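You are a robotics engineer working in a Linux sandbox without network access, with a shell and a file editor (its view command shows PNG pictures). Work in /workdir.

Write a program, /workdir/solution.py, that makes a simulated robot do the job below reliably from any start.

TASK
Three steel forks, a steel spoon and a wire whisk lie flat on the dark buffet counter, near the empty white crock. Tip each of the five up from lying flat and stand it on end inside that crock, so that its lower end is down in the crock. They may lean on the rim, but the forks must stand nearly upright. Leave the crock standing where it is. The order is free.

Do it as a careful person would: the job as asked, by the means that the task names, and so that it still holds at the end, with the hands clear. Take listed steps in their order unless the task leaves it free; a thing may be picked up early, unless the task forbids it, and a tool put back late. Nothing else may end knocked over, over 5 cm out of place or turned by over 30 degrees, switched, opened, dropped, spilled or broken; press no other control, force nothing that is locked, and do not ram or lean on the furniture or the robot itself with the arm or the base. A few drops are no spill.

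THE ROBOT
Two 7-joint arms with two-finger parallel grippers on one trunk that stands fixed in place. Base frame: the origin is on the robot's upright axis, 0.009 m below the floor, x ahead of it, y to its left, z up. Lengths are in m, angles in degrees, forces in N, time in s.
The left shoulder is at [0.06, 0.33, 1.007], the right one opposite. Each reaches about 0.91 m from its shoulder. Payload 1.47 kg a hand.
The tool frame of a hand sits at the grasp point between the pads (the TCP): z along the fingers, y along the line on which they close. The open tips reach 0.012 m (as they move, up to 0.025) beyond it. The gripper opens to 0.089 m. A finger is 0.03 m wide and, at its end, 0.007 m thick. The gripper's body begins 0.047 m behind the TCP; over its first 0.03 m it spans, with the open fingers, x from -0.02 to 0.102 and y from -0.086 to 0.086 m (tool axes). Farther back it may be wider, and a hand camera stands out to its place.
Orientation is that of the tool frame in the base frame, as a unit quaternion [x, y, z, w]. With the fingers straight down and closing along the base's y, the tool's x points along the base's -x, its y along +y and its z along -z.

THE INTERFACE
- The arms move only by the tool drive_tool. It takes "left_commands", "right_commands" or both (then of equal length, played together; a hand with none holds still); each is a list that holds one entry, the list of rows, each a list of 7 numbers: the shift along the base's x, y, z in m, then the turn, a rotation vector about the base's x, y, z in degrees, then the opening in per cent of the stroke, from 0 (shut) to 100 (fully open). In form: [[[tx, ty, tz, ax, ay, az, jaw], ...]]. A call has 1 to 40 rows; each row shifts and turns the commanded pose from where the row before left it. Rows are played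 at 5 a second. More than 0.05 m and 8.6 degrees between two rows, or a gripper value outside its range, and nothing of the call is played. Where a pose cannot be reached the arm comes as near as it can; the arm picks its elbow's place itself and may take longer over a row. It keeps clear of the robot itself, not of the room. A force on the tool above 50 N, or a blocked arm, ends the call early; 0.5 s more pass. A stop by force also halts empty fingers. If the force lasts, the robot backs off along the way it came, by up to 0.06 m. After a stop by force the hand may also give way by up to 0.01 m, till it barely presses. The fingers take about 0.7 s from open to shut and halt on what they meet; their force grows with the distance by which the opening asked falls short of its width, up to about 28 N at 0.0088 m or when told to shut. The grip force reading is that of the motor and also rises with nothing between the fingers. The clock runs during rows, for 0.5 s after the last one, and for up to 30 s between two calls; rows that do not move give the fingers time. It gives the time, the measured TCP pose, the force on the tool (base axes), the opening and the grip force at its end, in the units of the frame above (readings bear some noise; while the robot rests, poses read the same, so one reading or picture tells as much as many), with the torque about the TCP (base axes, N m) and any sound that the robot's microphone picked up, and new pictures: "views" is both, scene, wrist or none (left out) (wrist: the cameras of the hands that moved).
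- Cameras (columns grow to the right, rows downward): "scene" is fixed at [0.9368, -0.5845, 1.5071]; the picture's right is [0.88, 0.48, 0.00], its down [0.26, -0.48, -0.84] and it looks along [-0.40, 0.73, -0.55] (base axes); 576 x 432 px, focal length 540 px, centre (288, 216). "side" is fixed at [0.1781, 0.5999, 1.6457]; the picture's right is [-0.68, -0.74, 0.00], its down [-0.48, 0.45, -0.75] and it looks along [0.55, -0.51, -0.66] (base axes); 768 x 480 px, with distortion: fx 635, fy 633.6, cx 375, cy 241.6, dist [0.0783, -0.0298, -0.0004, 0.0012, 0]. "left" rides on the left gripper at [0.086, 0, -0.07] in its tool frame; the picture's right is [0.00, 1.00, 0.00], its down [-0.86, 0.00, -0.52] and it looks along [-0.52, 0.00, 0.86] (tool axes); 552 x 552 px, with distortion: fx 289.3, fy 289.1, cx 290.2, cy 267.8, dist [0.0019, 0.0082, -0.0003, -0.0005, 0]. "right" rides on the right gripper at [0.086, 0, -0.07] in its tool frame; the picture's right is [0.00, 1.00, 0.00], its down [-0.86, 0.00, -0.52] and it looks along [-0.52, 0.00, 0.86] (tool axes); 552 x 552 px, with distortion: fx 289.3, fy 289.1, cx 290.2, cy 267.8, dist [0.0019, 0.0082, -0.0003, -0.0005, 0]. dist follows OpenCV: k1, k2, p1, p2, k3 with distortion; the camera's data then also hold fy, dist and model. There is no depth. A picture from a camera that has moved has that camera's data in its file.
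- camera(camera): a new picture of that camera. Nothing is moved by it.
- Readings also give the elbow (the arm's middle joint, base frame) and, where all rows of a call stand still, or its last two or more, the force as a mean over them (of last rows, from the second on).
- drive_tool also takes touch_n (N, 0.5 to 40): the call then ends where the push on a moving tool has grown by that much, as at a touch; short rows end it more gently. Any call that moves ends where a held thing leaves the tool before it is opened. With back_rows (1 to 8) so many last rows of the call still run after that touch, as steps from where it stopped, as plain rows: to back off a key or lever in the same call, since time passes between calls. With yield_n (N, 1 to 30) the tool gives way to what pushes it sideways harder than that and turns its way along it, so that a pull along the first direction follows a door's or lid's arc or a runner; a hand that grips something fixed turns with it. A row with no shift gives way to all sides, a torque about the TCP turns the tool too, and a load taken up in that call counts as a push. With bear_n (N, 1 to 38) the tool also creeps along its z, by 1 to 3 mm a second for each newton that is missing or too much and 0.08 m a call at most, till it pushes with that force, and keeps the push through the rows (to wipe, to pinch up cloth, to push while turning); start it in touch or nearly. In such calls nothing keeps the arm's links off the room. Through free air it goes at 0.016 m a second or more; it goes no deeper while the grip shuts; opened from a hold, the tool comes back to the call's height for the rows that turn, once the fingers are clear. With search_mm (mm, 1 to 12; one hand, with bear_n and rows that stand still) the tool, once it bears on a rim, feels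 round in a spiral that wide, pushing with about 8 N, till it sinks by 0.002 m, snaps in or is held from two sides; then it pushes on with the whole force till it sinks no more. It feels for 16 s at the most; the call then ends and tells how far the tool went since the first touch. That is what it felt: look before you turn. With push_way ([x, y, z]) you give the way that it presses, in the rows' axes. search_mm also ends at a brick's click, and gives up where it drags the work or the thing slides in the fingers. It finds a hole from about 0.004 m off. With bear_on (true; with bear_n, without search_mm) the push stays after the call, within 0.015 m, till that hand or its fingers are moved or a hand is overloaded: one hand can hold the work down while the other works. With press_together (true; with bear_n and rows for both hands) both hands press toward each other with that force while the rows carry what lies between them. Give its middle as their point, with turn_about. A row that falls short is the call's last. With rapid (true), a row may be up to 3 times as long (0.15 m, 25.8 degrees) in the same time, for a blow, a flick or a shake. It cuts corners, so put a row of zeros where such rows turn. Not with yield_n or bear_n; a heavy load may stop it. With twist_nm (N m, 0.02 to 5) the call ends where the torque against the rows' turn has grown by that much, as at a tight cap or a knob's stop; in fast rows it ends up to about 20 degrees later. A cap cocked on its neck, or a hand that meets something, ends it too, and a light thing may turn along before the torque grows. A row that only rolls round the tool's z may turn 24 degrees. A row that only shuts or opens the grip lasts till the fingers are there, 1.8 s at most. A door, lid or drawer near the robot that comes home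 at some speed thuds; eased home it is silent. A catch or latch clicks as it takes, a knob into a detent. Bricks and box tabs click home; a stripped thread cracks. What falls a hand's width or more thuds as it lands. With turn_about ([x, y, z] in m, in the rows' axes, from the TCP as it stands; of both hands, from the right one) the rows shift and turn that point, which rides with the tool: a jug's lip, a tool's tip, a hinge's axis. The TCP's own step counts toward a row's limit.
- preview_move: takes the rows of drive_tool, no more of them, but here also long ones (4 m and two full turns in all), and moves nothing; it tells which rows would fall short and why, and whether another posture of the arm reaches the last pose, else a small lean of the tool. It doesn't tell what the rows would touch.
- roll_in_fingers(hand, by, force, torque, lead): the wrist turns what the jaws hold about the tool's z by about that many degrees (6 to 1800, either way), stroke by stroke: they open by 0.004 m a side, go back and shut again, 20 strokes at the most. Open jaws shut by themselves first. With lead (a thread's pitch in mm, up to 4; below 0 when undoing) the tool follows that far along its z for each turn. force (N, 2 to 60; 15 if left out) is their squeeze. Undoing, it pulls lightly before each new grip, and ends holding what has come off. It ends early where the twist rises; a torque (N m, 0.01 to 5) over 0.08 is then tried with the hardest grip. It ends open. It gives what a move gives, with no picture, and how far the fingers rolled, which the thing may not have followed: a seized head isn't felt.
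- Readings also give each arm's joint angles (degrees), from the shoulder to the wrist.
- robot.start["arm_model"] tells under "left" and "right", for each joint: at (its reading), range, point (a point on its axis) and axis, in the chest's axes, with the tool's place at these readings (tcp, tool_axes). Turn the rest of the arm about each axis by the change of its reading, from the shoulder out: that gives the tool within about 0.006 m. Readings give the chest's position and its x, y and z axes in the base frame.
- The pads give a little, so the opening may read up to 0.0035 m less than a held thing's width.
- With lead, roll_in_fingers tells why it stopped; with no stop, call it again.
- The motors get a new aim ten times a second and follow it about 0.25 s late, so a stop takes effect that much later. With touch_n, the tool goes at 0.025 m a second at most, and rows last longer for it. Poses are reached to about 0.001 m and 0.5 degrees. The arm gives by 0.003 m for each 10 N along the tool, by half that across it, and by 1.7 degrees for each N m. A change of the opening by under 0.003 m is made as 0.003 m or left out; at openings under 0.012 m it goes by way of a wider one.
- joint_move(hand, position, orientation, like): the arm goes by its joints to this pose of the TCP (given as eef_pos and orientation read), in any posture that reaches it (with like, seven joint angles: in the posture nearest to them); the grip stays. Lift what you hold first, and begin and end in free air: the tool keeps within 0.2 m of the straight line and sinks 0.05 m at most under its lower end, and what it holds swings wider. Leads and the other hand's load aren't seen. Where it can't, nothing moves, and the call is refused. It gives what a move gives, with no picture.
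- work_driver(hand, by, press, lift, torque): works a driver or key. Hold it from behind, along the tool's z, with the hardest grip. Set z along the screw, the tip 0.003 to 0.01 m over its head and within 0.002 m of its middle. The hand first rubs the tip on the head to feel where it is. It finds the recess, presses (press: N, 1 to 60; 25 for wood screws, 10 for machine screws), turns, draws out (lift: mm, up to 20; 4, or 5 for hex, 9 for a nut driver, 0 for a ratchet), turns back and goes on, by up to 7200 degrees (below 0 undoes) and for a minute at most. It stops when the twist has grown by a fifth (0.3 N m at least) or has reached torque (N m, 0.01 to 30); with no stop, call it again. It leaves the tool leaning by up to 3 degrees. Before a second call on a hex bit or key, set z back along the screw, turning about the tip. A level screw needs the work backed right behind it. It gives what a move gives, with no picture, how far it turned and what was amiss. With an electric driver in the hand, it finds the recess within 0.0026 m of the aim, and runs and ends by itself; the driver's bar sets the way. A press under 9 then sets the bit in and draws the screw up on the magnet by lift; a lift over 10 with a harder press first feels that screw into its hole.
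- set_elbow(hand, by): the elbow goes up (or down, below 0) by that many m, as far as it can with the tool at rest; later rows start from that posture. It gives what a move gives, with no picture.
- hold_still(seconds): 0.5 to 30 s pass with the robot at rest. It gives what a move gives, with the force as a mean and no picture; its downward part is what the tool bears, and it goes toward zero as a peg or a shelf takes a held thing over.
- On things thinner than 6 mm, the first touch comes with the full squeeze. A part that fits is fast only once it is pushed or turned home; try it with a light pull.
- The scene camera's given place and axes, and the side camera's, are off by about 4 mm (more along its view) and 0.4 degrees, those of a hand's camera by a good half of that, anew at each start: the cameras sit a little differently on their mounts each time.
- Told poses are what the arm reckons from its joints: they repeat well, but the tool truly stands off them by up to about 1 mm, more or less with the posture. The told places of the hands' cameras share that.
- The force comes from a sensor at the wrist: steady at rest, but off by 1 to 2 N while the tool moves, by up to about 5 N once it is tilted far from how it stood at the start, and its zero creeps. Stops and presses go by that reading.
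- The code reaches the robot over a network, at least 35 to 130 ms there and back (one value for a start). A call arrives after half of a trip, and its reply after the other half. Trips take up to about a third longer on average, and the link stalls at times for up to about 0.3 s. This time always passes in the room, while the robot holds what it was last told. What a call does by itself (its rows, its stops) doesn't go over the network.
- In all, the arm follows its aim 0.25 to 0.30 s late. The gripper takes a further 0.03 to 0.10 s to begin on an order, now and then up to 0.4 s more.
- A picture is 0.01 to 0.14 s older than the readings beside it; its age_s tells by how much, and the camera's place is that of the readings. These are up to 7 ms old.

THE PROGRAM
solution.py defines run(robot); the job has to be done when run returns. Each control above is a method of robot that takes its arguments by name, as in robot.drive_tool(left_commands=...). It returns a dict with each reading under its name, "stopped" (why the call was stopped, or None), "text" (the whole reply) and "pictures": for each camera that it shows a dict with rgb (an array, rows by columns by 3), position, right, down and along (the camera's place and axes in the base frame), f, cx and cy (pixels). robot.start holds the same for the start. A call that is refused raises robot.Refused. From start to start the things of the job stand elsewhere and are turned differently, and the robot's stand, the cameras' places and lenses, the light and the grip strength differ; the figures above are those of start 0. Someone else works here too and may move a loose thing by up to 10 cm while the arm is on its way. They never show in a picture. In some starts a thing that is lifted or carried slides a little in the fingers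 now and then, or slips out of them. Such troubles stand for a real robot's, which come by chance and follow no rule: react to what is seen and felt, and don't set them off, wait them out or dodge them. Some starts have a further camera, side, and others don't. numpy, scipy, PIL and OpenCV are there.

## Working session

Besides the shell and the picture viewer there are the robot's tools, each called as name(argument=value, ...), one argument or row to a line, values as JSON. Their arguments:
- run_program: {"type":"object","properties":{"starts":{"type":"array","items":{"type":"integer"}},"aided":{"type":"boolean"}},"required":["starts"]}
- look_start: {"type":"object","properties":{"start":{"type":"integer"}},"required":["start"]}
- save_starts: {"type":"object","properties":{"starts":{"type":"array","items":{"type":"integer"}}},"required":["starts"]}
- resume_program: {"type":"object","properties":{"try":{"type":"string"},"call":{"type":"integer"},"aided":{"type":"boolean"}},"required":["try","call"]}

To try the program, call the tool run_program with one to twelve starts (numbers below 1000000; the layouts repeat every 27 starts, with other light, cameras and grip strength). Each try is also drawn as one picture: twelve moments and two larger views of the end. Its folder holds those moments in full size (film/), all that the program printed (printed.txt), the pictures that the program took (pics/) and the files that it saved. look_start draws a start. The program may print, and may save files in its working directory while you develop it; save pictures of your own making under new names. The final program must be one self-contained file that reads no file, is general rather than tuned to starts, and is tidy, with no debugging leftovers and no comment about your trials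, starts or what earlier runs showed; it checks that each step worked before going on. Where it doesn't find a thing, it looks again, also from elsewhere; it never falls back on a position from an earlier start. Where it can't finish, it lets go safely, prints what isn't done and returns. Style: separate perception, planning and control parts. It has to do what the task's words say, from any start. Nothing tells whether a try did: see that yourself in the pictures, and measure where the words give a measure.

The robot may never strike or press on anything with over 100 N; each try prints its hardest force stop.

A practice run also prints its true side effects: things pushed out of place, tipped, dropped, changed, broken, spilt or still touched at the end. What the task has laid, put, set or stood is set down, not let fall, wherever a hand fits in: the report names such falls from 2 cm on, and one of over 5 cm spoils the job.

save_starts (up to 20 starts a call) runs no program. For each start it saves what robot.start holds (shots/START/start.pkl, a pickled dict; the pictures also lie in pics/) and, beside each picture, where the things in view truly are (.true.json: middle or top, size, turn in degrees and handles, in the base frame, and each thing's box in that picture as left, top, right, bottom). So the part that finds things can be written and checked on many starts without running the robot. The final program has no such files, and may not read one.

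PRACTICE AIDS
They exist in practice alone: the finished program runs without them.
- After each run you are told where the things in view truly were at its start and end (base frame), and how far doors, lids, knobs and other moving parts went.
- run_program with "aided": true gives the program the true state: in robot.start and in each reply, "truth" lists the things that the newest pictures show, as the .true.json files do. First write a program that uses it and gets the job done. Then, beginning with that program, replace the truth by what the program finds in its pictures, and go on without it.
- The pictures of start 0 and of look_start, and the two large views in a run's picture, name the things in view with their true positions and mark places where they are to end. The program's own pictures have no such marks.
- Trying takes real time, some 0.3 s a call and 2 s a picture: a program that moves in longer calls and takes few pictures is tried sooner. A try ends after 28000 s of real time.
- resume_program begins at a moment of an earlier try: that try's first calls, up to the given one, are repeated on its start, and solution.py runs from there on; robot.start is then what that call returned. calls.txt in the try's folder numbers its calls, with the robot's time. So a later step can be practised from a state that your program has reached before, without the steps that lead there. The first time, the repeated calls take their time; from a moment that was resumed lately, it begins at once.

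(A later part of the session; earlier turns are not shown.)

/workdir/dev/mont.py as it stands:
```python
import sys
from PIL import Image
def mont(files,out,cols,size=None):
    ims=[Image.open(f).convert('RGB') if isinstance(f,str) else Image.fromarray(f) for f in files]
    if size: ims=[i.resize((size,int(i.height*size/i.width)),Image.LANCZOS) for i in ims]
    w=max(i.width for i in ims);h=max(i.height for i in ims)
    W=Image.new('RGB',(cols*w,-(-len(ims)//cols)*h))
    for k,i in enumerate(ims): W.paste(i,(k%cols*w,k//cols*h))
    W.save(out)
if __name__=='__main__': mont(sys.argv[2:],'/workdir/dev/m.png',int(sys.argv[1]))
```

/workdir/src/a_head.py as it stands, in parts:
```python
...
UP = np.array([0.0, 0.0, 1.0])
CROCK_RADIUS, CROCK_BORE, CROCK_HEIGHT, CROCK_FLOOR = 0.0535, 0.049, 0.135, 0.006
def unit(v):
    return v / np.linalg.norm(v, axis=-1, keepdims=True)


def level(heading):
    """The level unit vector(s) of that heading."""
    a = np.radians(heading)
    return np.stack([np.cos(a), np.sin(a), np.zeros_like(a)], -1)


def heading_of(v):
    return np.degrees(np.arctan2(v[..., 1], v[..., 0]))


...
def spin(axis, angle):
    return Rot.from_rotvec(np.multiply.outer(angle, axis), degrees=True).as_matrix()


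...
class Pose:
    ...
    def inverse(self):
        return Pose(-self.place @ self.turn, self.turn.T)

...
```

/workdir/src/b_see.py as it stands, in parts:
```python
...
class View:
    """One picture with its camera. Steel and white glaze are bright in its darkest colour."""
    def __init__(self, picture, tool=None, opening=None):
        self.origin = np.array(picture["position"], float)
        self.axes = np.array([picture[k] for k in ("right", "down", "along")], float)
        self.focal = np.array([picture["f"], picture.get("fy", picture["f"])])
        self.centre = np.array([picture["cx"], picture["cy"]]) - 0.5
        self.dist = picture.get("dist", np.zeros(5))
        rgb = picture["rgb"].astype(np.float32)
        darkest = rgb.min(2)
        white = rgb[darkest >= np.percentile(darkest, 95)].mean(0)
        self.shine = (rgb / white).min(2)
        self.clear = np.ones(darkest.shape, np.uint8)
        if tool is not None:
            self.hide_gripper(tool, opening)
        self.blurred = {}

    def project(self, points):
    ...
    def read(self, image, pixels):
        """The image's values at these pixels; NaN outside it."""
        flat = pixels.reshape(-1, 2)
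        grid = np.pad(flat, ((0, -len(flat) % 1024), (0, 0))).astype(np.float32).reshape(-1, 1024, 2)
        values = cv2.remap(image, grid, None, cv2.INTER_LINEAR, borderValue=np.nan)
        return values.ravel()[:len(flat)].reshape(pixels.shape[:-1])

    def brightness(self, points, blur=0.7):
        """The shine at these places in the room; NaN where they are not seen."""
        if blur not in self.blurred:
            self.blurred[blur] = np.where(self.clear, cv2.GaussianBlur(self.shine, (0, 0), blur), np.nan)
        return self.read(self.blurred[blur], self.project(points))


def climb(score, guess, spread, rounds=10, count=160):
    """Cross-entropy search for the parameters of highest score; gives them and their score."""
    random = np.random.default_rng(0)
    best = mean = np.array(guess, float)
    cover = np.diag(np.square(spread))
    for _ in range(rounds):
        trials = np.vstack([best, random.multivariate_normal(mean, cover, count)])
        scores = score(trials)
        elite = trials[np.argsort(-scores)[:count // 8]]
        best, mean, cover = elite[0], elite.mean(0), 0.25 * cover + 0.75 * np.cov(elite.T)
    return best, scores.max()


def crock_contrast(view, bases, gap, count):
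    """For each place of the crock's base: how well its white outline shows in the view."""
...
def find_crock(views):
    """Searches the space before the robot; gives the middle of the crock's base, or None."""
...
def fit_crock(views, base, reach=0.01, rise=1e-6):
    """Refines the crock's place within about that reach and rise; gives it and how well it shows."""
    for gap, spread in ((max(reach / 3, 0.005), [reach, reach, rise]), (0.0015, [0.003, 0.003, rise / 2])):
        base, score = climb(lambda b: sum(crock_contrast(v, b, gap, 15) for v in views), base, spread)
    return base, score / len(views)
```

View /workdir/dev/m.png

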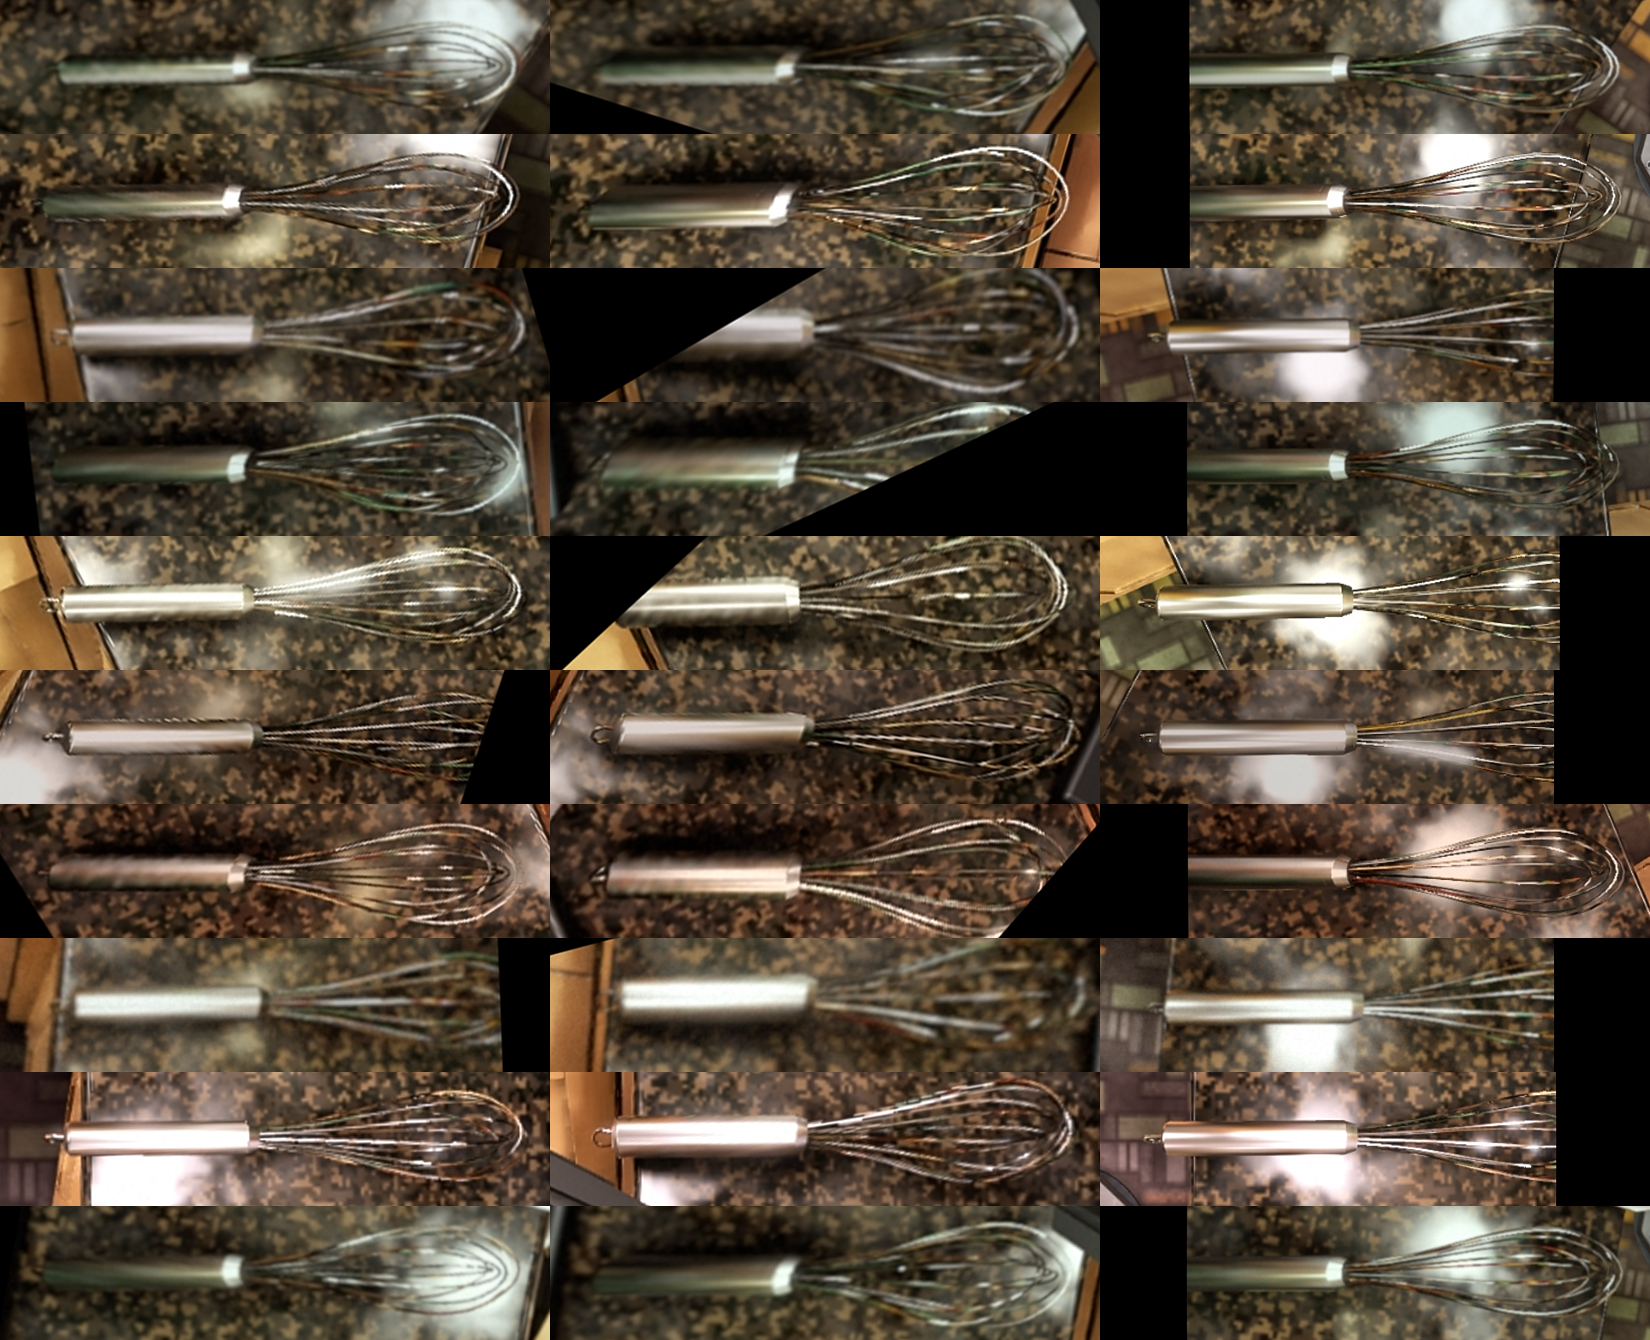

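```bash
cd /workdir && for r in runs/00[4-9]*; do echo $r $(ls $r/pics/*.png 2>/dev/null | xargs -n1 basename | tr '\n' ' '); python3 -c "
import pickle,sys
try: print('   ',list(pickle.load(open('$r/log.pkl','rb'))))
except Exception as e: print(e)"; done; python3 - <<'E'
import json,glob,numpy as np
for s in range(40):
    T={}
    for f in glob.glob(f'/workdir/shots/{s}/pics/*.true.json'):
        for t in json.load(open(f))['things']:
            if t['name'] in('fork','spoon','whisk','cutlery crock'): T[(t['name'],tuple(t['centre']))]=t
    c=[t for t in T.values() if t['name']=='cutlery crock'][0]
    if s<27: print(s,len(T),'az',round(np.degrees(np.arctan2(c['centre'][1],c['centre'][0]))),'yaw',c['yaw'],c['centre'][:2],[ (t['name'][0],t['yaw']) for t in T.values() if t is not c],max(t['tilt'] for t in T.values()))
E
```

```text
runs/004_start9 000_left.png 000_right.png 000_scene.png 000_side.png 004_left.png 008_left.png 013_left.png 016_left.png 020_left.png 024_side.png 025_left.png 028_left.png 031_left.png 035_left.png 040_left.png 043_left.png 047_left.png 051_side.png 052_left.png 055_left.png 058_left.png 062_left.png 067_left.png 070_left.png 074_left.png 078_side.png 079_left.png 081_left.png 084_left.png 088_left.png 091_left.png
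    ['prof1', 'pre0', 'grip0', 'lift0', 'hov0', 'in0', 'inl0', 'rel0', 'out0', 'pre1', 'grip1', 'lift1', 'hov1', 'in1', 'inl1', 'rel1', 'out1', 'pre2', 'grip2', 'lift2', 'hov2', 'in2', 'inl2', 'rel2', 'out2', 'top', 'top2']
runs/005_start11 000_left.png 000_right.png 000_scene.png 000_side.png 002_left.png 004_left.png 006_left.png 007_side.png 030_left.png 034_left.png 038_side.png 060_left.png 063_left.png 068_side.png 087_left.png 091_left.png 095_side.png 113_left.png 116_left.png 121_side.png 138_left.png 141_left.png 145_side.png 162_left.png 165_left.png
    ['o', 'p1', 'p2', 'tine45s', 'tine45', 'tine45b', 'tine20s', 'tine20', 'tine20b', 'sp0s', 'sp0', 'sp0b', 'sp20s', 'sp20', 'sp20b', 'sp45s', 'sp45', 'sp45b', 'sp45bs', 'sp45bb']
runs/006_start11 000_left.png 000_right.png 000_scene.png 000_side.png 002_left.png 005_left.png 007_left.png 008_left.png 014_left.png 019_left.png 023_left.png 030_left.png 034_left.png 038_left.png 045_left.png 049_left.png 053_left.png 060_left.png 064_left.png 068_left.png 075_left.png 079_left.png 083_left.png 089_left.png 093_left.png
    ['o', 'p1', 'p2', 'tine45s', 'tine45', 'tine45b', 'tine20s', 'tine20', 'tine20b', 'sp0s', 'sp0', 'sp0b', 'sp20s', 'sp20', 'sp20b', 'sp45s', 'sp45', 'sp45b', 'sp45bs', 'sp45bb']
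runs/007_start9 000_left.png 000_right.png 000_scene.png 000_side.png 007_left.png 015_right.png 016_left.png
    ['wg', 'hovw', 'hovlw']
runs/008_start19 000_left.png 000_right.png 000_scene.png 000_side.png 006_left.png 014_right.png 015_left.png 025_left.png
    ['wg', 'hovw', 'hovlw', 'pre0']
runs/009_start19 024_right.png 025_scene.png 028_left.png 042_right.png 043_left.png 053_left.png
    ['r0', 's0', 'pre0', 'hov0', 'hovl0', 'pose0', 'pre1']
0 6 az 4 yaw -3.0 [0.882, 0.067] [('f', -2.0), ('f', -3.0), ('f', -3.0), ('s', 20.0), ('w', -149.0)] 0
1 6 az 6 yaw -3.0 [0.829, 0.093] [('f', 178.0), ('f', -3.0), ('f', -26.0), ('s', 4.0), ('w', -168.0)] 0
2 6 az 10 yaw -3.0 [0.82, 0.15] [('f', -3.0), ('f', -3.0), ('f', -133.0), ('s', 5.0), ('w', -17.0)] 0
3 6 az 9 yaw 7.0 [0.78, 0.127] [('f', -1.0), ('f', -2.0), ('f', 11.0), ('s', 4.0), ('w', -2.0)] 1
4 6 az -23 yaw -39.0 [0.791, -0.328] [('f', 38.0), ('f', -39.0), ('f', -39.0), ('s', 146.0), ('w', -48.0)] 0
5 6 az 3 yaw -5.0 [0.778, 0.034] [('f', -6.0), ('f', -6.0), ('f', 39.0), ('s', -42.0), ('w', 167.0)] 0
6 6 az 9 yaw 76.0 [0.811, 0.13] [('f', -4.0), ('f', -4.0), ('f', -8.0), ('s', -4.0), ('w', 151.0)] 0
7 6 az 24 yaw 7.0 [0.793, 0.347] [('f', -3.0), ('f', 7.0), ('f', 7.0), ('s', 23.0), ('w', 7.0)] 0
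8 6 az -32 yaw -47.0 [0.701, -0.444] [('f', 125.0), ('f', -47.0), ('f', -44.0), ('s', -44.0), ('w', -73.0)] 0
9 6 az 18 yaw 6.0 [0.798, 0.261] [('f', 18.0), ('f', 6.0), ('f', 6.0), ('s', 4.0), ('w', 6.0)] 0
10 6 az 6 yaw -90.0 [0.777, 0.078] [('f', -17.0), ('f', -4.0), ('f', 178.0), ('s', 153.0), ('w', -166.0)] 0
11 6 az 21 yaw 5.0 [0.782, 0.297] [('f', -175.0), ('f', 5.0), ('f', 5.0), ('s', -6.0), ('w', -25.0)] 0
12 6 az 9 yaw -3.0 [0.828, 0.129] [('f', 175.0), ('f', -3.0), ('f', -3.0), ('s', -5.0), ('w', 37.0)] 0
13 6 az 11 yaw -3.0 [0.841, 0.161] [('f', -3.0), ('f', -3.0), ('f', -177.0), ('s', 127.0), ('w', -28.0)] 0
14 6 az -34 yaw -51.0 [0.693, -0.474] [('f', -50.0), ('f', -51.0), ('f', -51.0), ('s', -24.0), ('w', -24.0)] 0
15 6 az 22 yaw 6.0 [0.755, 0.308] [('f', 12.0), ('f', 6.0), ('f', 6.0), ('s', 6.0), ('w', 32.0)] 0
16 6 az 21 yaw 6.0 [0.785, 0.308] [('f', -168.0), ('f', 6.0), ('f', 6.0), ('s', -168.0), ('w', 39.0)] 0
17 6 az 22 yaw 6.0 [0.758, 0.31] [('f', 8.0), ('f', 6.0), ('f', 6.0), ('s', -178.0), ('w', 162.0)] 0
18 6 az 21 yaw 4.0 [0.775, 0.293] [('f', 4.0), ('f', 174.0), ('f', -1.0), ('s', 6.0), ('w', 9.0)] 0
19 6 az 15 yaw 6.0 [0.757, 0.206] [('f', 6.0), ('f', 6.0), ('f', 2.0), ('s', -16.0), ('w', 6.0)] 0
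20 6 az 21 yaw 6.0 [0.773, 0.29] [('f', 6.0), ('f', 6.0), ('f', 6.0), ('s', -35.0), ('w', -161.0)] 0
21 6 az 8 yaw -4.0 [0.815, 0.11] [('f', -4.0), ('f', 170.0), ('f', 143.0), ('s', -4.0), ('w', 160.0)] 0
22 6 az 7 yaw -5.0 [0.825, 0.099] [('f', 172.0), ('f', -5.0), ('f', -175.0), ('s', 11.0), ('w', -8.0)] 1
23 6 az 11 yaw -1.0 [0.799, 0.152] [('f', -8.0), ('f', -1.0), ('f', 176.0), ('s', -173.0), ('w', -1.0)] 1
24 6 az 14 yaw -4.0 [0.807, 0.2] [('f', -2.0), ('f', -4.0), ('f', 152.0), ('s', 7.0), ('w', 0.0)] 0
25 6 az 17 yaw 6.0 [0.791, 0.249] [('f', -170.0), ('f', 6.0), ('f', 6.0), ('s', 27.0), ('w', -163.0)] 0
26 6 az 13 yaw 0.0 [0.811, 0.192] [('f', 0.0), ('f', 0.0), ('f', 0.0), ('s', -161.0), ('w', 45.0)] 0
```

```bash
cd /workdir && python3 - <<'E'
import sys; sys.path.insert(0,'dev'); from mont import mont
mont(['runs/004_start9/pics/%s.png'%n for n in('020_left','047_left','074_left','088_left')]+['runs/008_start19/pics/%s.png'%n for n in('014_right','015_left')]+['runs/009_start19/pics/%s.png'%n for n in('024_right','025_scene','042_right','043_left')]+['runs/006_start11/pics/019_left.png','runs/006_start11/pics/023_left.png'],'dev/m.png',4,460)
E
```

```text
(no output)
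```

View /workdir/dev/m.png

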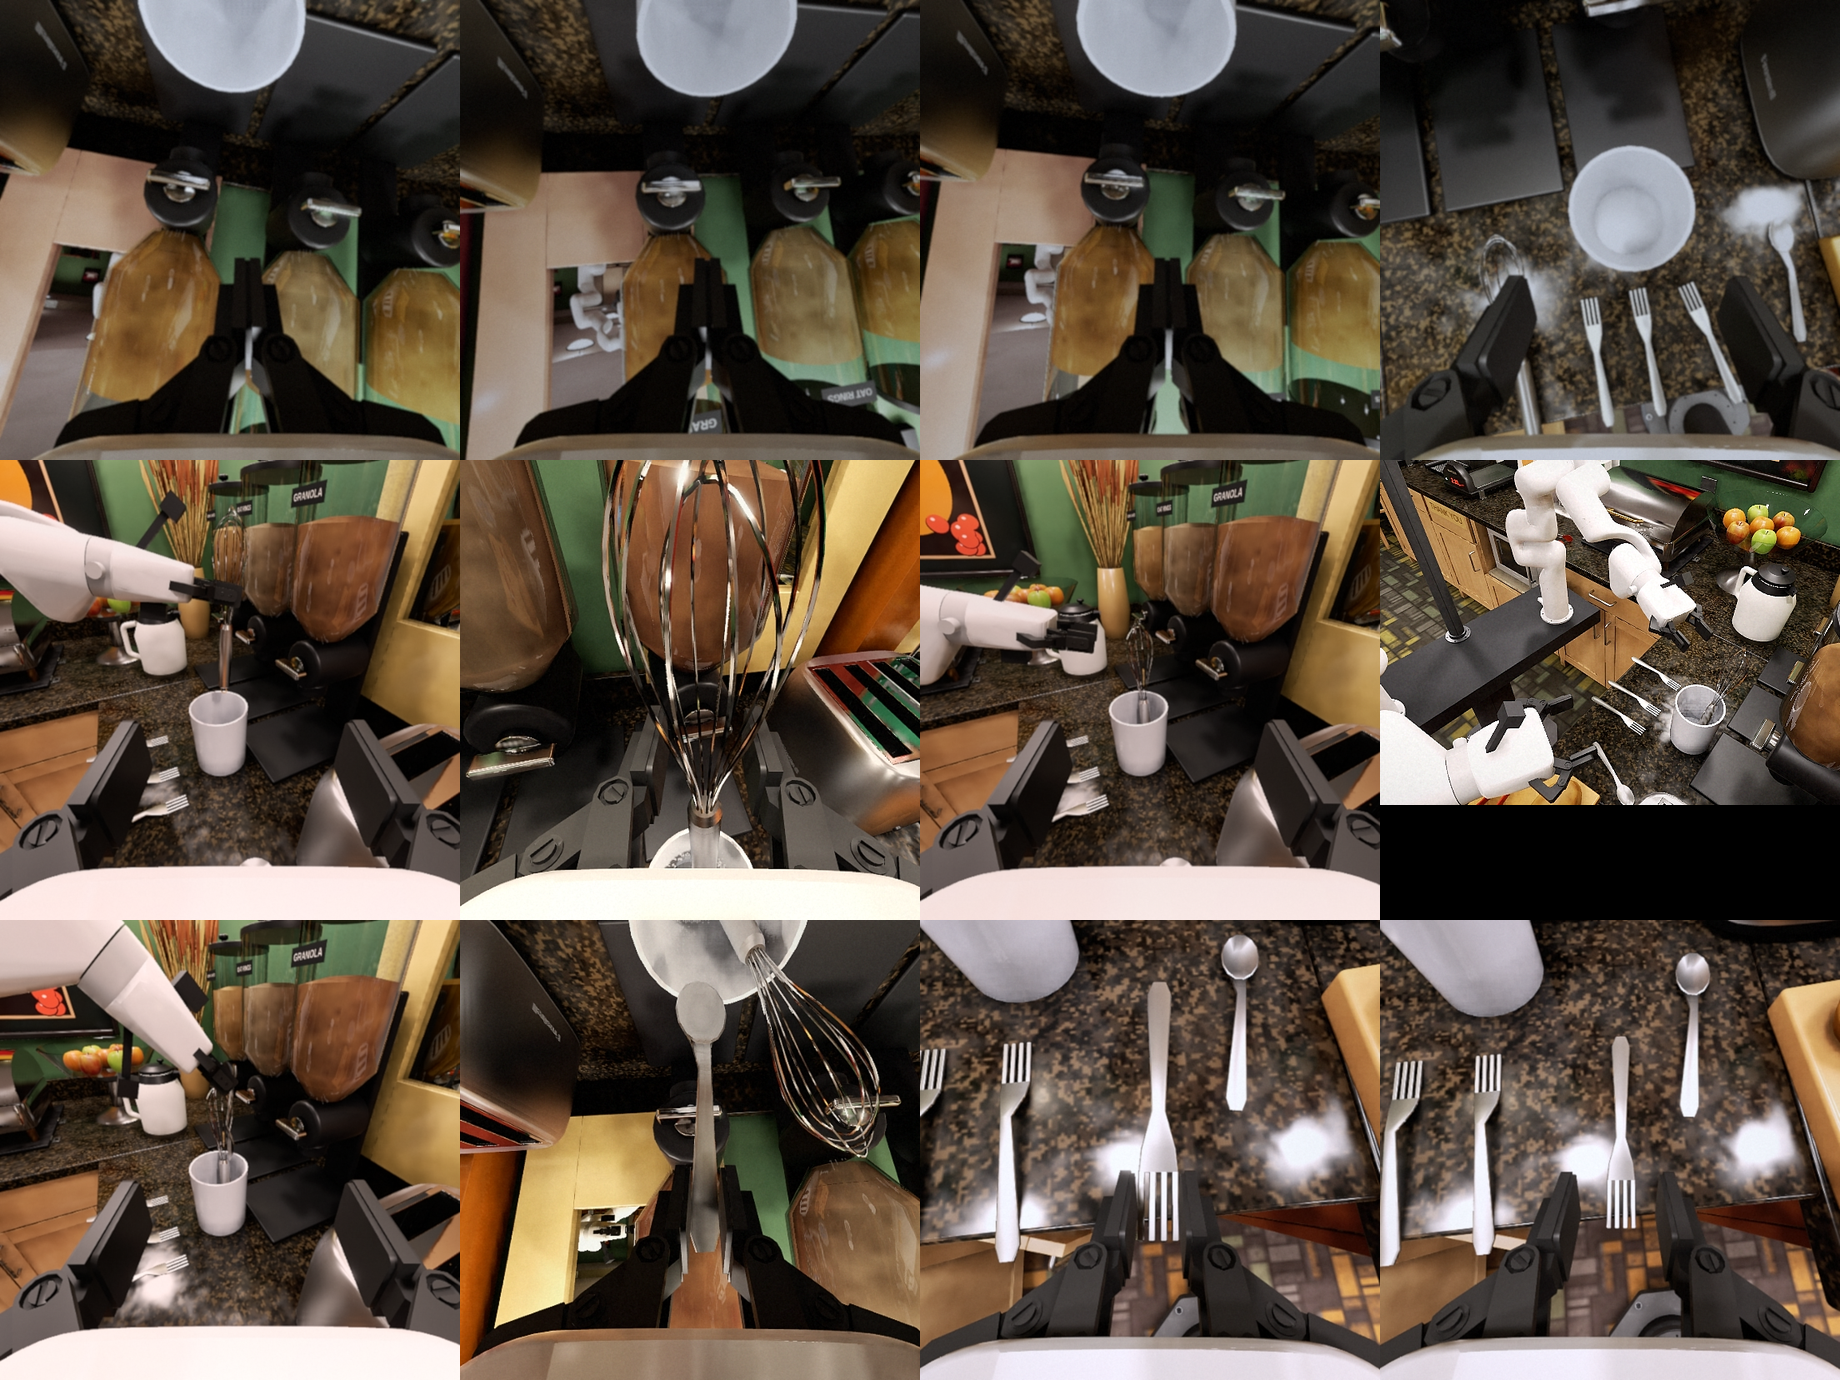

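```bash
cd /workdir && cat >> src/a_head.py <<'E'

@dataclass(eq=False)
class Shape:
    """A utensil as it lies: x runs from the handle's end to the head, z is up from the counter."""
    name: str
    x: list
    half_widths: list
    heights: list

    def half_width(self, x):
        return np.interp(x, self.x, self.half_widths)

    def slope(self, x):
        return (self.half_width(x + 0.001) - self.half_width(x - 0.001)) / 0.002

    def spine(self, x):
        return np.stack([x, np.zeros_like(x), np.interp(x, self.x, self.heights)], -1)

    def stations(self, count):
        return np.linspace(self.x[0] + 0.002, self.x[-1] - 0.002, count)


FORK = Shape("fork", [-0.085, -0.075, 0.015, 0.033, 0.047, 0.085],
             [0.004, 0.0078, 0.004, 0.010, 0.0112, 0.0112],
             [0.002, 0.003, 0.011, 0.005, 0.002, 0.012])
SPOON = Shape("spoon", [-0.0825, -0.0725, 0.015, 0.030, 0.040, 0.055, 0.070, 0.079, 0.0825],
              [0.004, 0.008, 0.004, 0.005, 0.014, 0.018, 0.015, 0.008, 0.003],
              [0.002, 0.003, 0.013, 0.010, 0.010, 0.010, 0.010, 0.010, 0.010])
WHISK = Shape("whisk", [-0.144, -0.133, -0.019, -0.015, 0.020, 0.060, 0.085, 0.105, 0.125, 0.138, 0.144],
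              [0.005, 0.010, 0.010, 0.005, 0.011, 0.022, 0.0265, 0.027, 0.021, 0.012, 0.002],
              [0.009, 0.010, 0.018, 0.018, 0.020, 0.023, 0.025, 0.026, 0.028, 0.029, 0.029])


@dataclass(eq=False)
class Utensil:
    shape: Shape
    pose: Pose
    score: float = 0.0

    def at(self, x):
        return self.pose(self.shape.spine(x))

    def spine(self, count=15):
        return self.at(self.shape.stations(count))

    def overlap(self, other):
        """The share of its length that runs within the other utensil."""
        gaps = np.linalg.norm(self.spine()[:, None] - other.spine(40), axis=2)
        return (gaps < other.shape.half_width(other.shape.stations(40)) + 0.005).any(1).mean()

E
cat > src/c_find.py <<'E'

def mean_seen(values, axis=0):
    return np.nansum(values, axis) / np.maximum(np.isfinite(values).sum(axis), 1)


def outline(shape, count):
    """Points on the edge of a fork or spoon, and the outward directions there."""
    x = shape.stations(count)
    points, outward = [], []
    for side in (-1, 1):
        points.append(shape.spine(x) + np.outer(shape.half_width(x), [0, side, 0]))
        outward.append(unit(np.outer(-shape.slope(x), [1, 0, 0]) + [0, side, 0]))
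        end = side * shape.x[-1]
        points.append(shape.spine(end) + np.outer([-0.85, -0.28, 0.28, 0.85], [0, shape.half_width(end), 0]))
        outward.append(np.tile([side, 0, 0], (4, 1)))
    return np.vstack(points), np.vstack(outward)


def flatware_likeness(shape, views, places, turns, coarse, either_way=False):
    """For each pose: how clearly the outline shows, as brighter than the ground or either way."""
    points, outward = outline(shape, 30)
    gap, blur = (0.003, 1.5) if coarse else (0.001, 0.7)
    inner, outer = (places[:, None] + (points + g * outward) @ turns.transpose(0, 2, 1) for g in (-gap, gap))
    steps = np.array([np.log((v.brightness(inner, blur) + 0.1) / (v.brightness(outer, blur) + 0.1)) for v in views])
    return mean_seen(np.tanh((np.abs(steps) if either_way else steps) / 0.6)).mean(1)


def whisk_probes():
    """Stations along the whisk, offsets across it, slopes of the grain there, and weights."""
    x, share = (a.ravel() for a in np.meshgrid(np.linspace(-0.128, 0.141, 34), [-0.95, -0.5, 0, 0.5, 0.95]))
    within = [x, share * WHISK.half_width(x), share * WHISK.slope(x) * (x > -0.01), np.full(len(x), 1 / len(x))]
    x, side = (a.ravel() for a in np.meshgrid(np.linspace(-0.155, 0.16, 30), [-1, 1]))
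    offset = side * np.where(np.abs(x) < 0.144, WHISK.half_width(x) + 0.008, 0.005)
    return np.hstack([within, [x, offset, side * WHISK.slope(x) * (x > -0.01), np.full(len(x), -1 / len(x))]])


def whisk_likeness(views, places, turns, coarse):
    """For each pose: how well the picture's grain follows the handle and wires, and only them."""
    x, offset, slope, weight = whisk_probes()
    spine, axis = places[:, None] + WHISK.spine(x) @ turns.transpose(0, 2, 1), turns[:, None, :, 0]
    grains = []
    for view in views:
        sideways = unit(np.cross(axis, places[:, None] - view.origin))
        grains.append(view.grain(spine + offset[:, None] * sideways, axis + slope[:, None] * sideways,
                                 sideways - slope[:, None] * axis, 3.0 if coarse else 1.5))
    return mean_seen(np.array(grains)) @ weight


def fit_utensil(guess, views, spread, pivot=0.0, either_way=False):
    """Refines a pose by shifts and turns of about that spread, in its own axes at that station."""
    shape, centre = guess.shape, guess.shape.spine(pivot)

    def poses(changes):
        turns = guess.pose.turn @ Rot.from_rotvec(changes[:, 3:], degrees=True).as_matrix()
        return guess.pose(centre + changes[:, :3]) - turns @ centre, turns

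    def likeness(steps, coarse):
        if shape is WHISK:
            return whisk_likeness(views, *poses(steps * spread), coarse)
        return flatware_likeness(shape, views, *poses(steps * spread), coarse, either_way)

    best = np.zeros(6)
    for coarse, width in ((True, 1.0), (False, 0.3)):
        best, _ = climb(lambda s: likeness(s, coarse) - 0.004 * (s ** 2).sum(1), best, [width] * 6, 7)
    places, turns = poses(best[None] * spread)
    return Utensil(shape, Pose(places[0], turns[0]), likeness(best[None], shape is not WHISK)[0])


def scan(shape, layer, grid, probes, weights, count):
    """Slides and turns weighted probes over a plan of the counter; gives the best distinct poses."""
    cell = grid[0, 1, 1] - grid[0, 0, 1]
    half = int(np.abs(probes).max() / cell) + 5
    headings, scores = np.arange(0, 360, 4.0), []
    for heading in headings:
        kernel = np.zeros((2 * half + 1,) * 2, np.float32)
        np.add.at(kernel, tuple(((probes @ spin(UP, heading).T)[:, :2] / cell).round().astype(int).T + half), weights)
        scores.append(cv2.filter2D(layer(heading).astype(np.float32), -1, kernel, borderType=cv2.BORDER_CONSTANT))
    top, which = np.max(scores, 0), np.argmax(scores, 0)
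    peaks = sorted(zip(*np.nonzero(top == ndimage.maximum_filter(top, 7))), key=lambda cell: -top[cell])
    return distinct(Utensil(shape, Pose(grid[p], spin(UP, headings[which[p]])), top[p]) for p in peaks[:60])[:count]


def distinct(utensils):
    """Of utensils that lie in one place, keeps the one that shows best."""
    kept = []
    for utensil in sorted(utensils, key=lambda u: -u.score):
        if all(utensil.overlap(other) < 0.35 for other in kept):
            kept.append(utensil)
    return kept


def plan_grid(middle, reach):
    steps = np.arange(-reach, reach, 0.0025)
    return middle + np.stack(np.meshgrid(steps, steps, [0.0], indexing="ij"), -1)[:, :, 0]


LYING = np.array([0.008, 0.003, 0.003, 0, 0, 3])


def find_flatware(views, middle, reach):
    """The forks and spoons that lie on the counter round that place, the clearest first."""
    grid = plan_grid(middle, reach)
    dimmest = np.fmin.reduce([v.brightness(grid + 0.006 * UP) for v in views])  # glare is not in all views
    plan = np.log(np.nan_to_num(dimmest, nan=0.2) + 0.1)
    points, outward = outline(FORK, 30)
    probes = np.vstack([points - 0.003 * outward, points + 0.005 * outward])
    found = []
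    for seed in scan(FORK, lambda heading: plan, grid, probes, np.repeat([1, -1], len(points)) / len(points), 8):
        found += [fit_utensil(Utensil(shape, seed.pose @ Pose(np.zeros(3), spin(UP, way))), views, LYING * 1.5)
                  for shape in (FORK, SPOON) for way in (0, 180) if seed.score > 0.3]
    return distinct(found)


def find_whisk(views, middle, reach):
    """What looks like the whisk on the counter round that place, the clearest first."""
    grid = plan_grid(middle, reach)
    square, slant = (mean_seen(np.array([v.grain(grid + 0.02 * UP, level(a), level(a + 90), 2.0) for v in views]))
                     for a in (0.0, 45.0))
    x, offset, _, weights = whisk_probes()
    seeds = scan(WHISK, lambda heading: np.dstack([square, slant]) @ level(2 * heading)[:2], grid,
                 np.column_stack([x, offset, 0 * x]), weights, 5)
    return distinct(fit_utensil(seed, views, LYING) for seed in seeds)

E
python3 - <<'E'
s=open('/workdir/src/b_see.py').read()
s=s.replace('''        return self.read(self.blurred[blur], self.project(points))

''','''        return self.read(self.blurred[blur], self.project(points))

    def grain(self, points, along, across, blur):
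        """From 1 where the picture's streaks run along at these places, to -1 where they run across."""
        if blur not in self.streaks:
            rows, columns = np.gradient(np.log(cv2.GaussianBlur(self.grey, (0, 0), 0.7) + 0.05))
            self.streaks[blur] = [np.where(self.clear, cv2.GaussianBlur(product, (0, 0), blur), np.nan)
                                  for product in (columns * columns, columns * rows, rows * rows)]
        pixels = self.project(points)
        xx, xy, yy = (self.read(image, pixels) for image in self.streaks[blur])
        changes = []
        for way in (along, across):
            x, y = np.moveaxis(self.project(points + 0.001 * way) - pixels, -1, 0)
            changes.append((xx + 2e-4) * x * x + 2 * xy * x * y + (yy + 2e-4) * y * y + 1e-12)
        return (changes[1] - changes[0]) / (changes[1] + changes[0])

''')
s=s.replace("self.shine = (rgb / white).min(2)\n","self.shine, self.grey = (rgb / white).min(2), (rgb / white).mean(2)\n")
s=s.replace("self.blurred = {}","self.blurred, self.streaks = {}, {}")
open('/workdir/src/b_see.py','w').write(s)
E
cat > dev/base.py <<'E'
import pickle,json,glob,time,sys,os
sys.path.insert(0,'/workdir/dev')
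from mont import mont
exec(''.join(open(f).read() for f in sorted(glob.glob('/workdir/src/*.py'))))
SH={'fork':FORK,'spoon':SPOON,'whisk':WHISK}
def toolpose(d,n): return Pose(np.array(d[n+'_eef_pos']),Rot.from_quat(d[n+'_orientation']).as_matrix())
def vw(d,n=None):
    n=n or d['side']
    v=View(d['pictures'][n],toolpose(d,n),d[n+'_grip_width']) if n in('left','right') else View(d['pictures'][n])
    v.rgb=d['pictures'][n]['rgb']; return v
def truths(T):
    c=[t for t in T if t['name']=='cutlery crock']; C=np.array([*c[0]['centre'][:2],c[0]['foot_top_z'][0]]) if c else None
    U=[]
    for t in T:
        if t['name'] in SH:
            p=np.array([*t['centre'][:2],t['foot_top_z'][0] if C is None else C[2]])
            if t['name']=='whisk': p[:2]=(np.array(t['handles'][0])+0.079*level(t['yaw']))[:2]
            U.append(Utensil(SH[t['name']],Pose(p,spin(UP,t['yaw']))))
    return C,U
def err(u,U):
    c=[t for t in U if t.shape is u.shape]
    if not c: return 'none'
    t=min(c,key=lambda t:np.linalg.norm(t.pose.place-u.pose.place)); d=t.pose.inverse()@u.pose
    return f"{u.shape.name[0]} {u.score:.2f} {np.round(d.place*1000).astype(int)} {heading_of(d.turn[:,0]):.0f}"
def draw(v,us=(),crock=None,scale=1):
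    im=v.rgb.copy(); im[v.clear==0]=im[v.clear==0]//2+np.array([0,0,70],np.uint8); im=cv2.resize(im,None,fx=scale,fy=scale,interpolation=cv2.INTER_CUBIC)
    def dots(P,col):
        for p in (v.project(P)+0.5)*scale-0.5: cv2.circle(im,tuple(np.round(p*4).astype(int).tolist()),5,col,-1,shift=2)
    for u in us:
        if u.shape is WHISK:
            x=WHISK.stations(50); s=unit(np.cross(u.pose.turn[:,0],u.pose.place-v.origin))
            for k in(-1,1): dots(u.at(x)+k*np.outer(WHISK.half_width(x),s),(0,255,0))
        else: dots(u.pose(outline(u.shape,40)[0]),(255,0,0) if u.shape is FORK else (255,0,255))
    if crock is not None:
        for z in(0,CROCK_HEIGHT): dots(crock+z*UP+CROCK_RADIUS*level(np.arange(0,360,10.)),(0,200,255))
    return im
E
cat > dev/ev2.py <<'E'
exec(open('dev/base.py').read())
for f in sorted(glob.glob('runs/010_*/log.pkl')):
    L=pickle.load(open(f,'rb')); C,U=truths(L['sv1']['truth'])
    t=time.time()
    b=find_crock([vw(L['start'],'scene'),vw(L['high_left']),vw(L['high_right'])])
    V=[vw(L[f'sv{i}']) for i in range(3)]
    b2,sc=fit_crock(V,b,0.01,0.01); t1=time.time()
    F=find_flatware(V,b2,0.45); t2=time.time()
    W=find_whisk(V,b2,0.45); t3=time.time()
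    print(f[9:16],np.round((b-C)*1000),np.round((b2-C)*1000),round(sc,2),np.round([t1-t,t2-t1,t3-t2],1))
    print('   ',' | '.join(err(u,U) for u in F)); print('   ',' | '.join(err(u,U) for u in W[:3]))
E
python3 dev/ev2.py
```

```text
start54 [-3.  3.  8.] [ 0.  1. -1.] 0.42 [0.5 2.  2. ]
    f 0.81 [ 0  2 -4] 0 | f 0.77 [ 1  1 -4] -0 | s 0.75 [ 8  1 -4] 0 | f 0.70 [-1  2 -4] -0 | s 0.55 [282 402   5] 13 | f 0.41 [-61 187   0] 86 | f 0.26 [238 380  -1] -149 | f 0.18 [196  68   0] -150
    w 0.68 [-2  0 -3] 1 | w 0.53 [123 -34   2] -130 | w 0.48 [284 406  -4] -30
start55 [ 5. -3. -7.] [ 1. -0.  5.] 0.43 [0.5 2.  2. ]
    f 0.84 [2 3 1] -0 | f 0.79 [-3 -1  1] -0 | f 0.69 [1 1 1] 0 | s 0.68 [9 1 0] -0 | f 0.43 [-130  183    3] -64 | s 0.35 [254 278   1] -105 | f 0.27 [165 281   4] -66 | s 0.17 [223 139   3] -157
    w 0.54 [126 -16   7] 75 | w 0.49 [166 452   2] -13 | w 0.47 [  34 -150   -1] -18
start56 [ 0.  1. 12.] [ 3. -2.  4.] 0.39 [0.5 2.  2. ]
    f 0.82 [-4  3 -2] -1 | f 0.75 [ 2  0 -1] -0 | f 0.72 [ 1 -1 -1] -1 | s 0.71 [ 9 -2  0] -1 | f 0.54 [-118 -115    7] 118 | f 0.48 [-125 -251   -1] 124 | s 0.36 [213 265   0] -106 | f 0.17 [245 -11   3] -143
    w 0.73 [-109 -104    0] 107 | w 0.67 [5 0 2] 0 | w 0.55 [  89 -510    6] 13
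start59 [-2. -2.  9.] [ 1. -2.  1.] 0.42 [0.5 2.  2. ]
    f 0.81 [ 0 -2 -3] -0 | f 0.77 [ 0 -2 -3] 1 | s 0.74 [ 8 -2 -2] -1 | f 0.73 [-1 -1 -3] -0 | f 0.53 [ 75 297  -5] -52 | s 0.42 [ -8 419   3] 134 | f 0.41 [150  23   7] 125 | f 0.19 [  16 -192   -1] 59
    w 0.49 [148  49   2] 96 | w 0.49 [ 58 520  -3] -176 | w 0.44 [-156    9    0] -76
start67 [ 3.  1. -3.] [-2.  1.  4.] 0.44 [0.5 2.  2.1]
    f 0.78 [1 0 2] -1 | s 0.75 [ 8  1 -1] 0 | f 0.73 [-2  0  1] -0 | f 0.66 [-1  0  1] -1 | f 0.53 [  18 -148   10] 152 | f 0.42 [ 108 -300   -4] 167 | s 0.36 [ 111 -333    0] 132 | f 0.17 [-207  103    0] 33
    w 0.70 [-93 -68   3] 118 | w 0.68 [-7  1  1] 2 | w 0.56 [ 182 -429    2] 24
start68 [-5.  3.  8.] [-1.  1.  5.] 0.42 [0.4 2.  1.9]
    f 0.76 [-1 -1  4] -0 | f 0.76 [-1 -1  3] -0 | f 0.70 [-1 -1  3] -0 | s 0.69 [5 0 2] 0 | s 0.52 [166 328  13] -178 | s 0.35 [359 182   2] -126 | s 0.33 [351  -6   2] 162 | f 0.17 [164  95   2] -140
    w 0.67 [6 0 2] -1 | w 0.52 [-277 -400    5] -25 | w 0.50 [-153   53    7] -115Traceback (most recent call last):
  File "/workdir/dev/ev2.py", line 7, in <module>
    b2,sc=fit_crock(V,b,0.01,0.01); t1=time.time()
          ~~~~~~~~~^^^^^^^^^^^^^^^
  File "<string>", line 244, in fit_crock
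  File "<string>", line 202, in climb
  File "numpy/random/_generator.pyx", line 3886, in numpy.random._generator.Generator.multivariate_normal
ValueError: mean must be 1 dimensional
```

```bash
cd /workdir && cat > dev/v3.py <<'E'
exec(open('dev/base.py').read())
L=pickle.load(open('runs/010_start71/log.pkl','rb')); C,U=truths(L['sv1']['truth'])
V=[vw(L['start'],'scene'),vw(L['high_left']),vw(L['high_right'])]
print([crock_contrast(v,C[None],0.012,5) for v in V],[v.brightness(C+0.07*UP) for v in V])
ims=[draw(v,[],C) for v in V]
for k in('low0','low1','wlow'):
    C,U=truths(L[k]['truth']); ims.append(draw(vw(L[k]),U))
mont(ims,'dev/m.png',3)
E
python3 dev/v3.py
```

```text
[array([0.28091323], dtype=float32), array([0.9088004], dtype=float32), array([0.17358676], dtype=float32)] [array(0.81662303, dtype=float32), array(0.6419215, dtype=float32), array(0.68143135, dtype=float32)]
```

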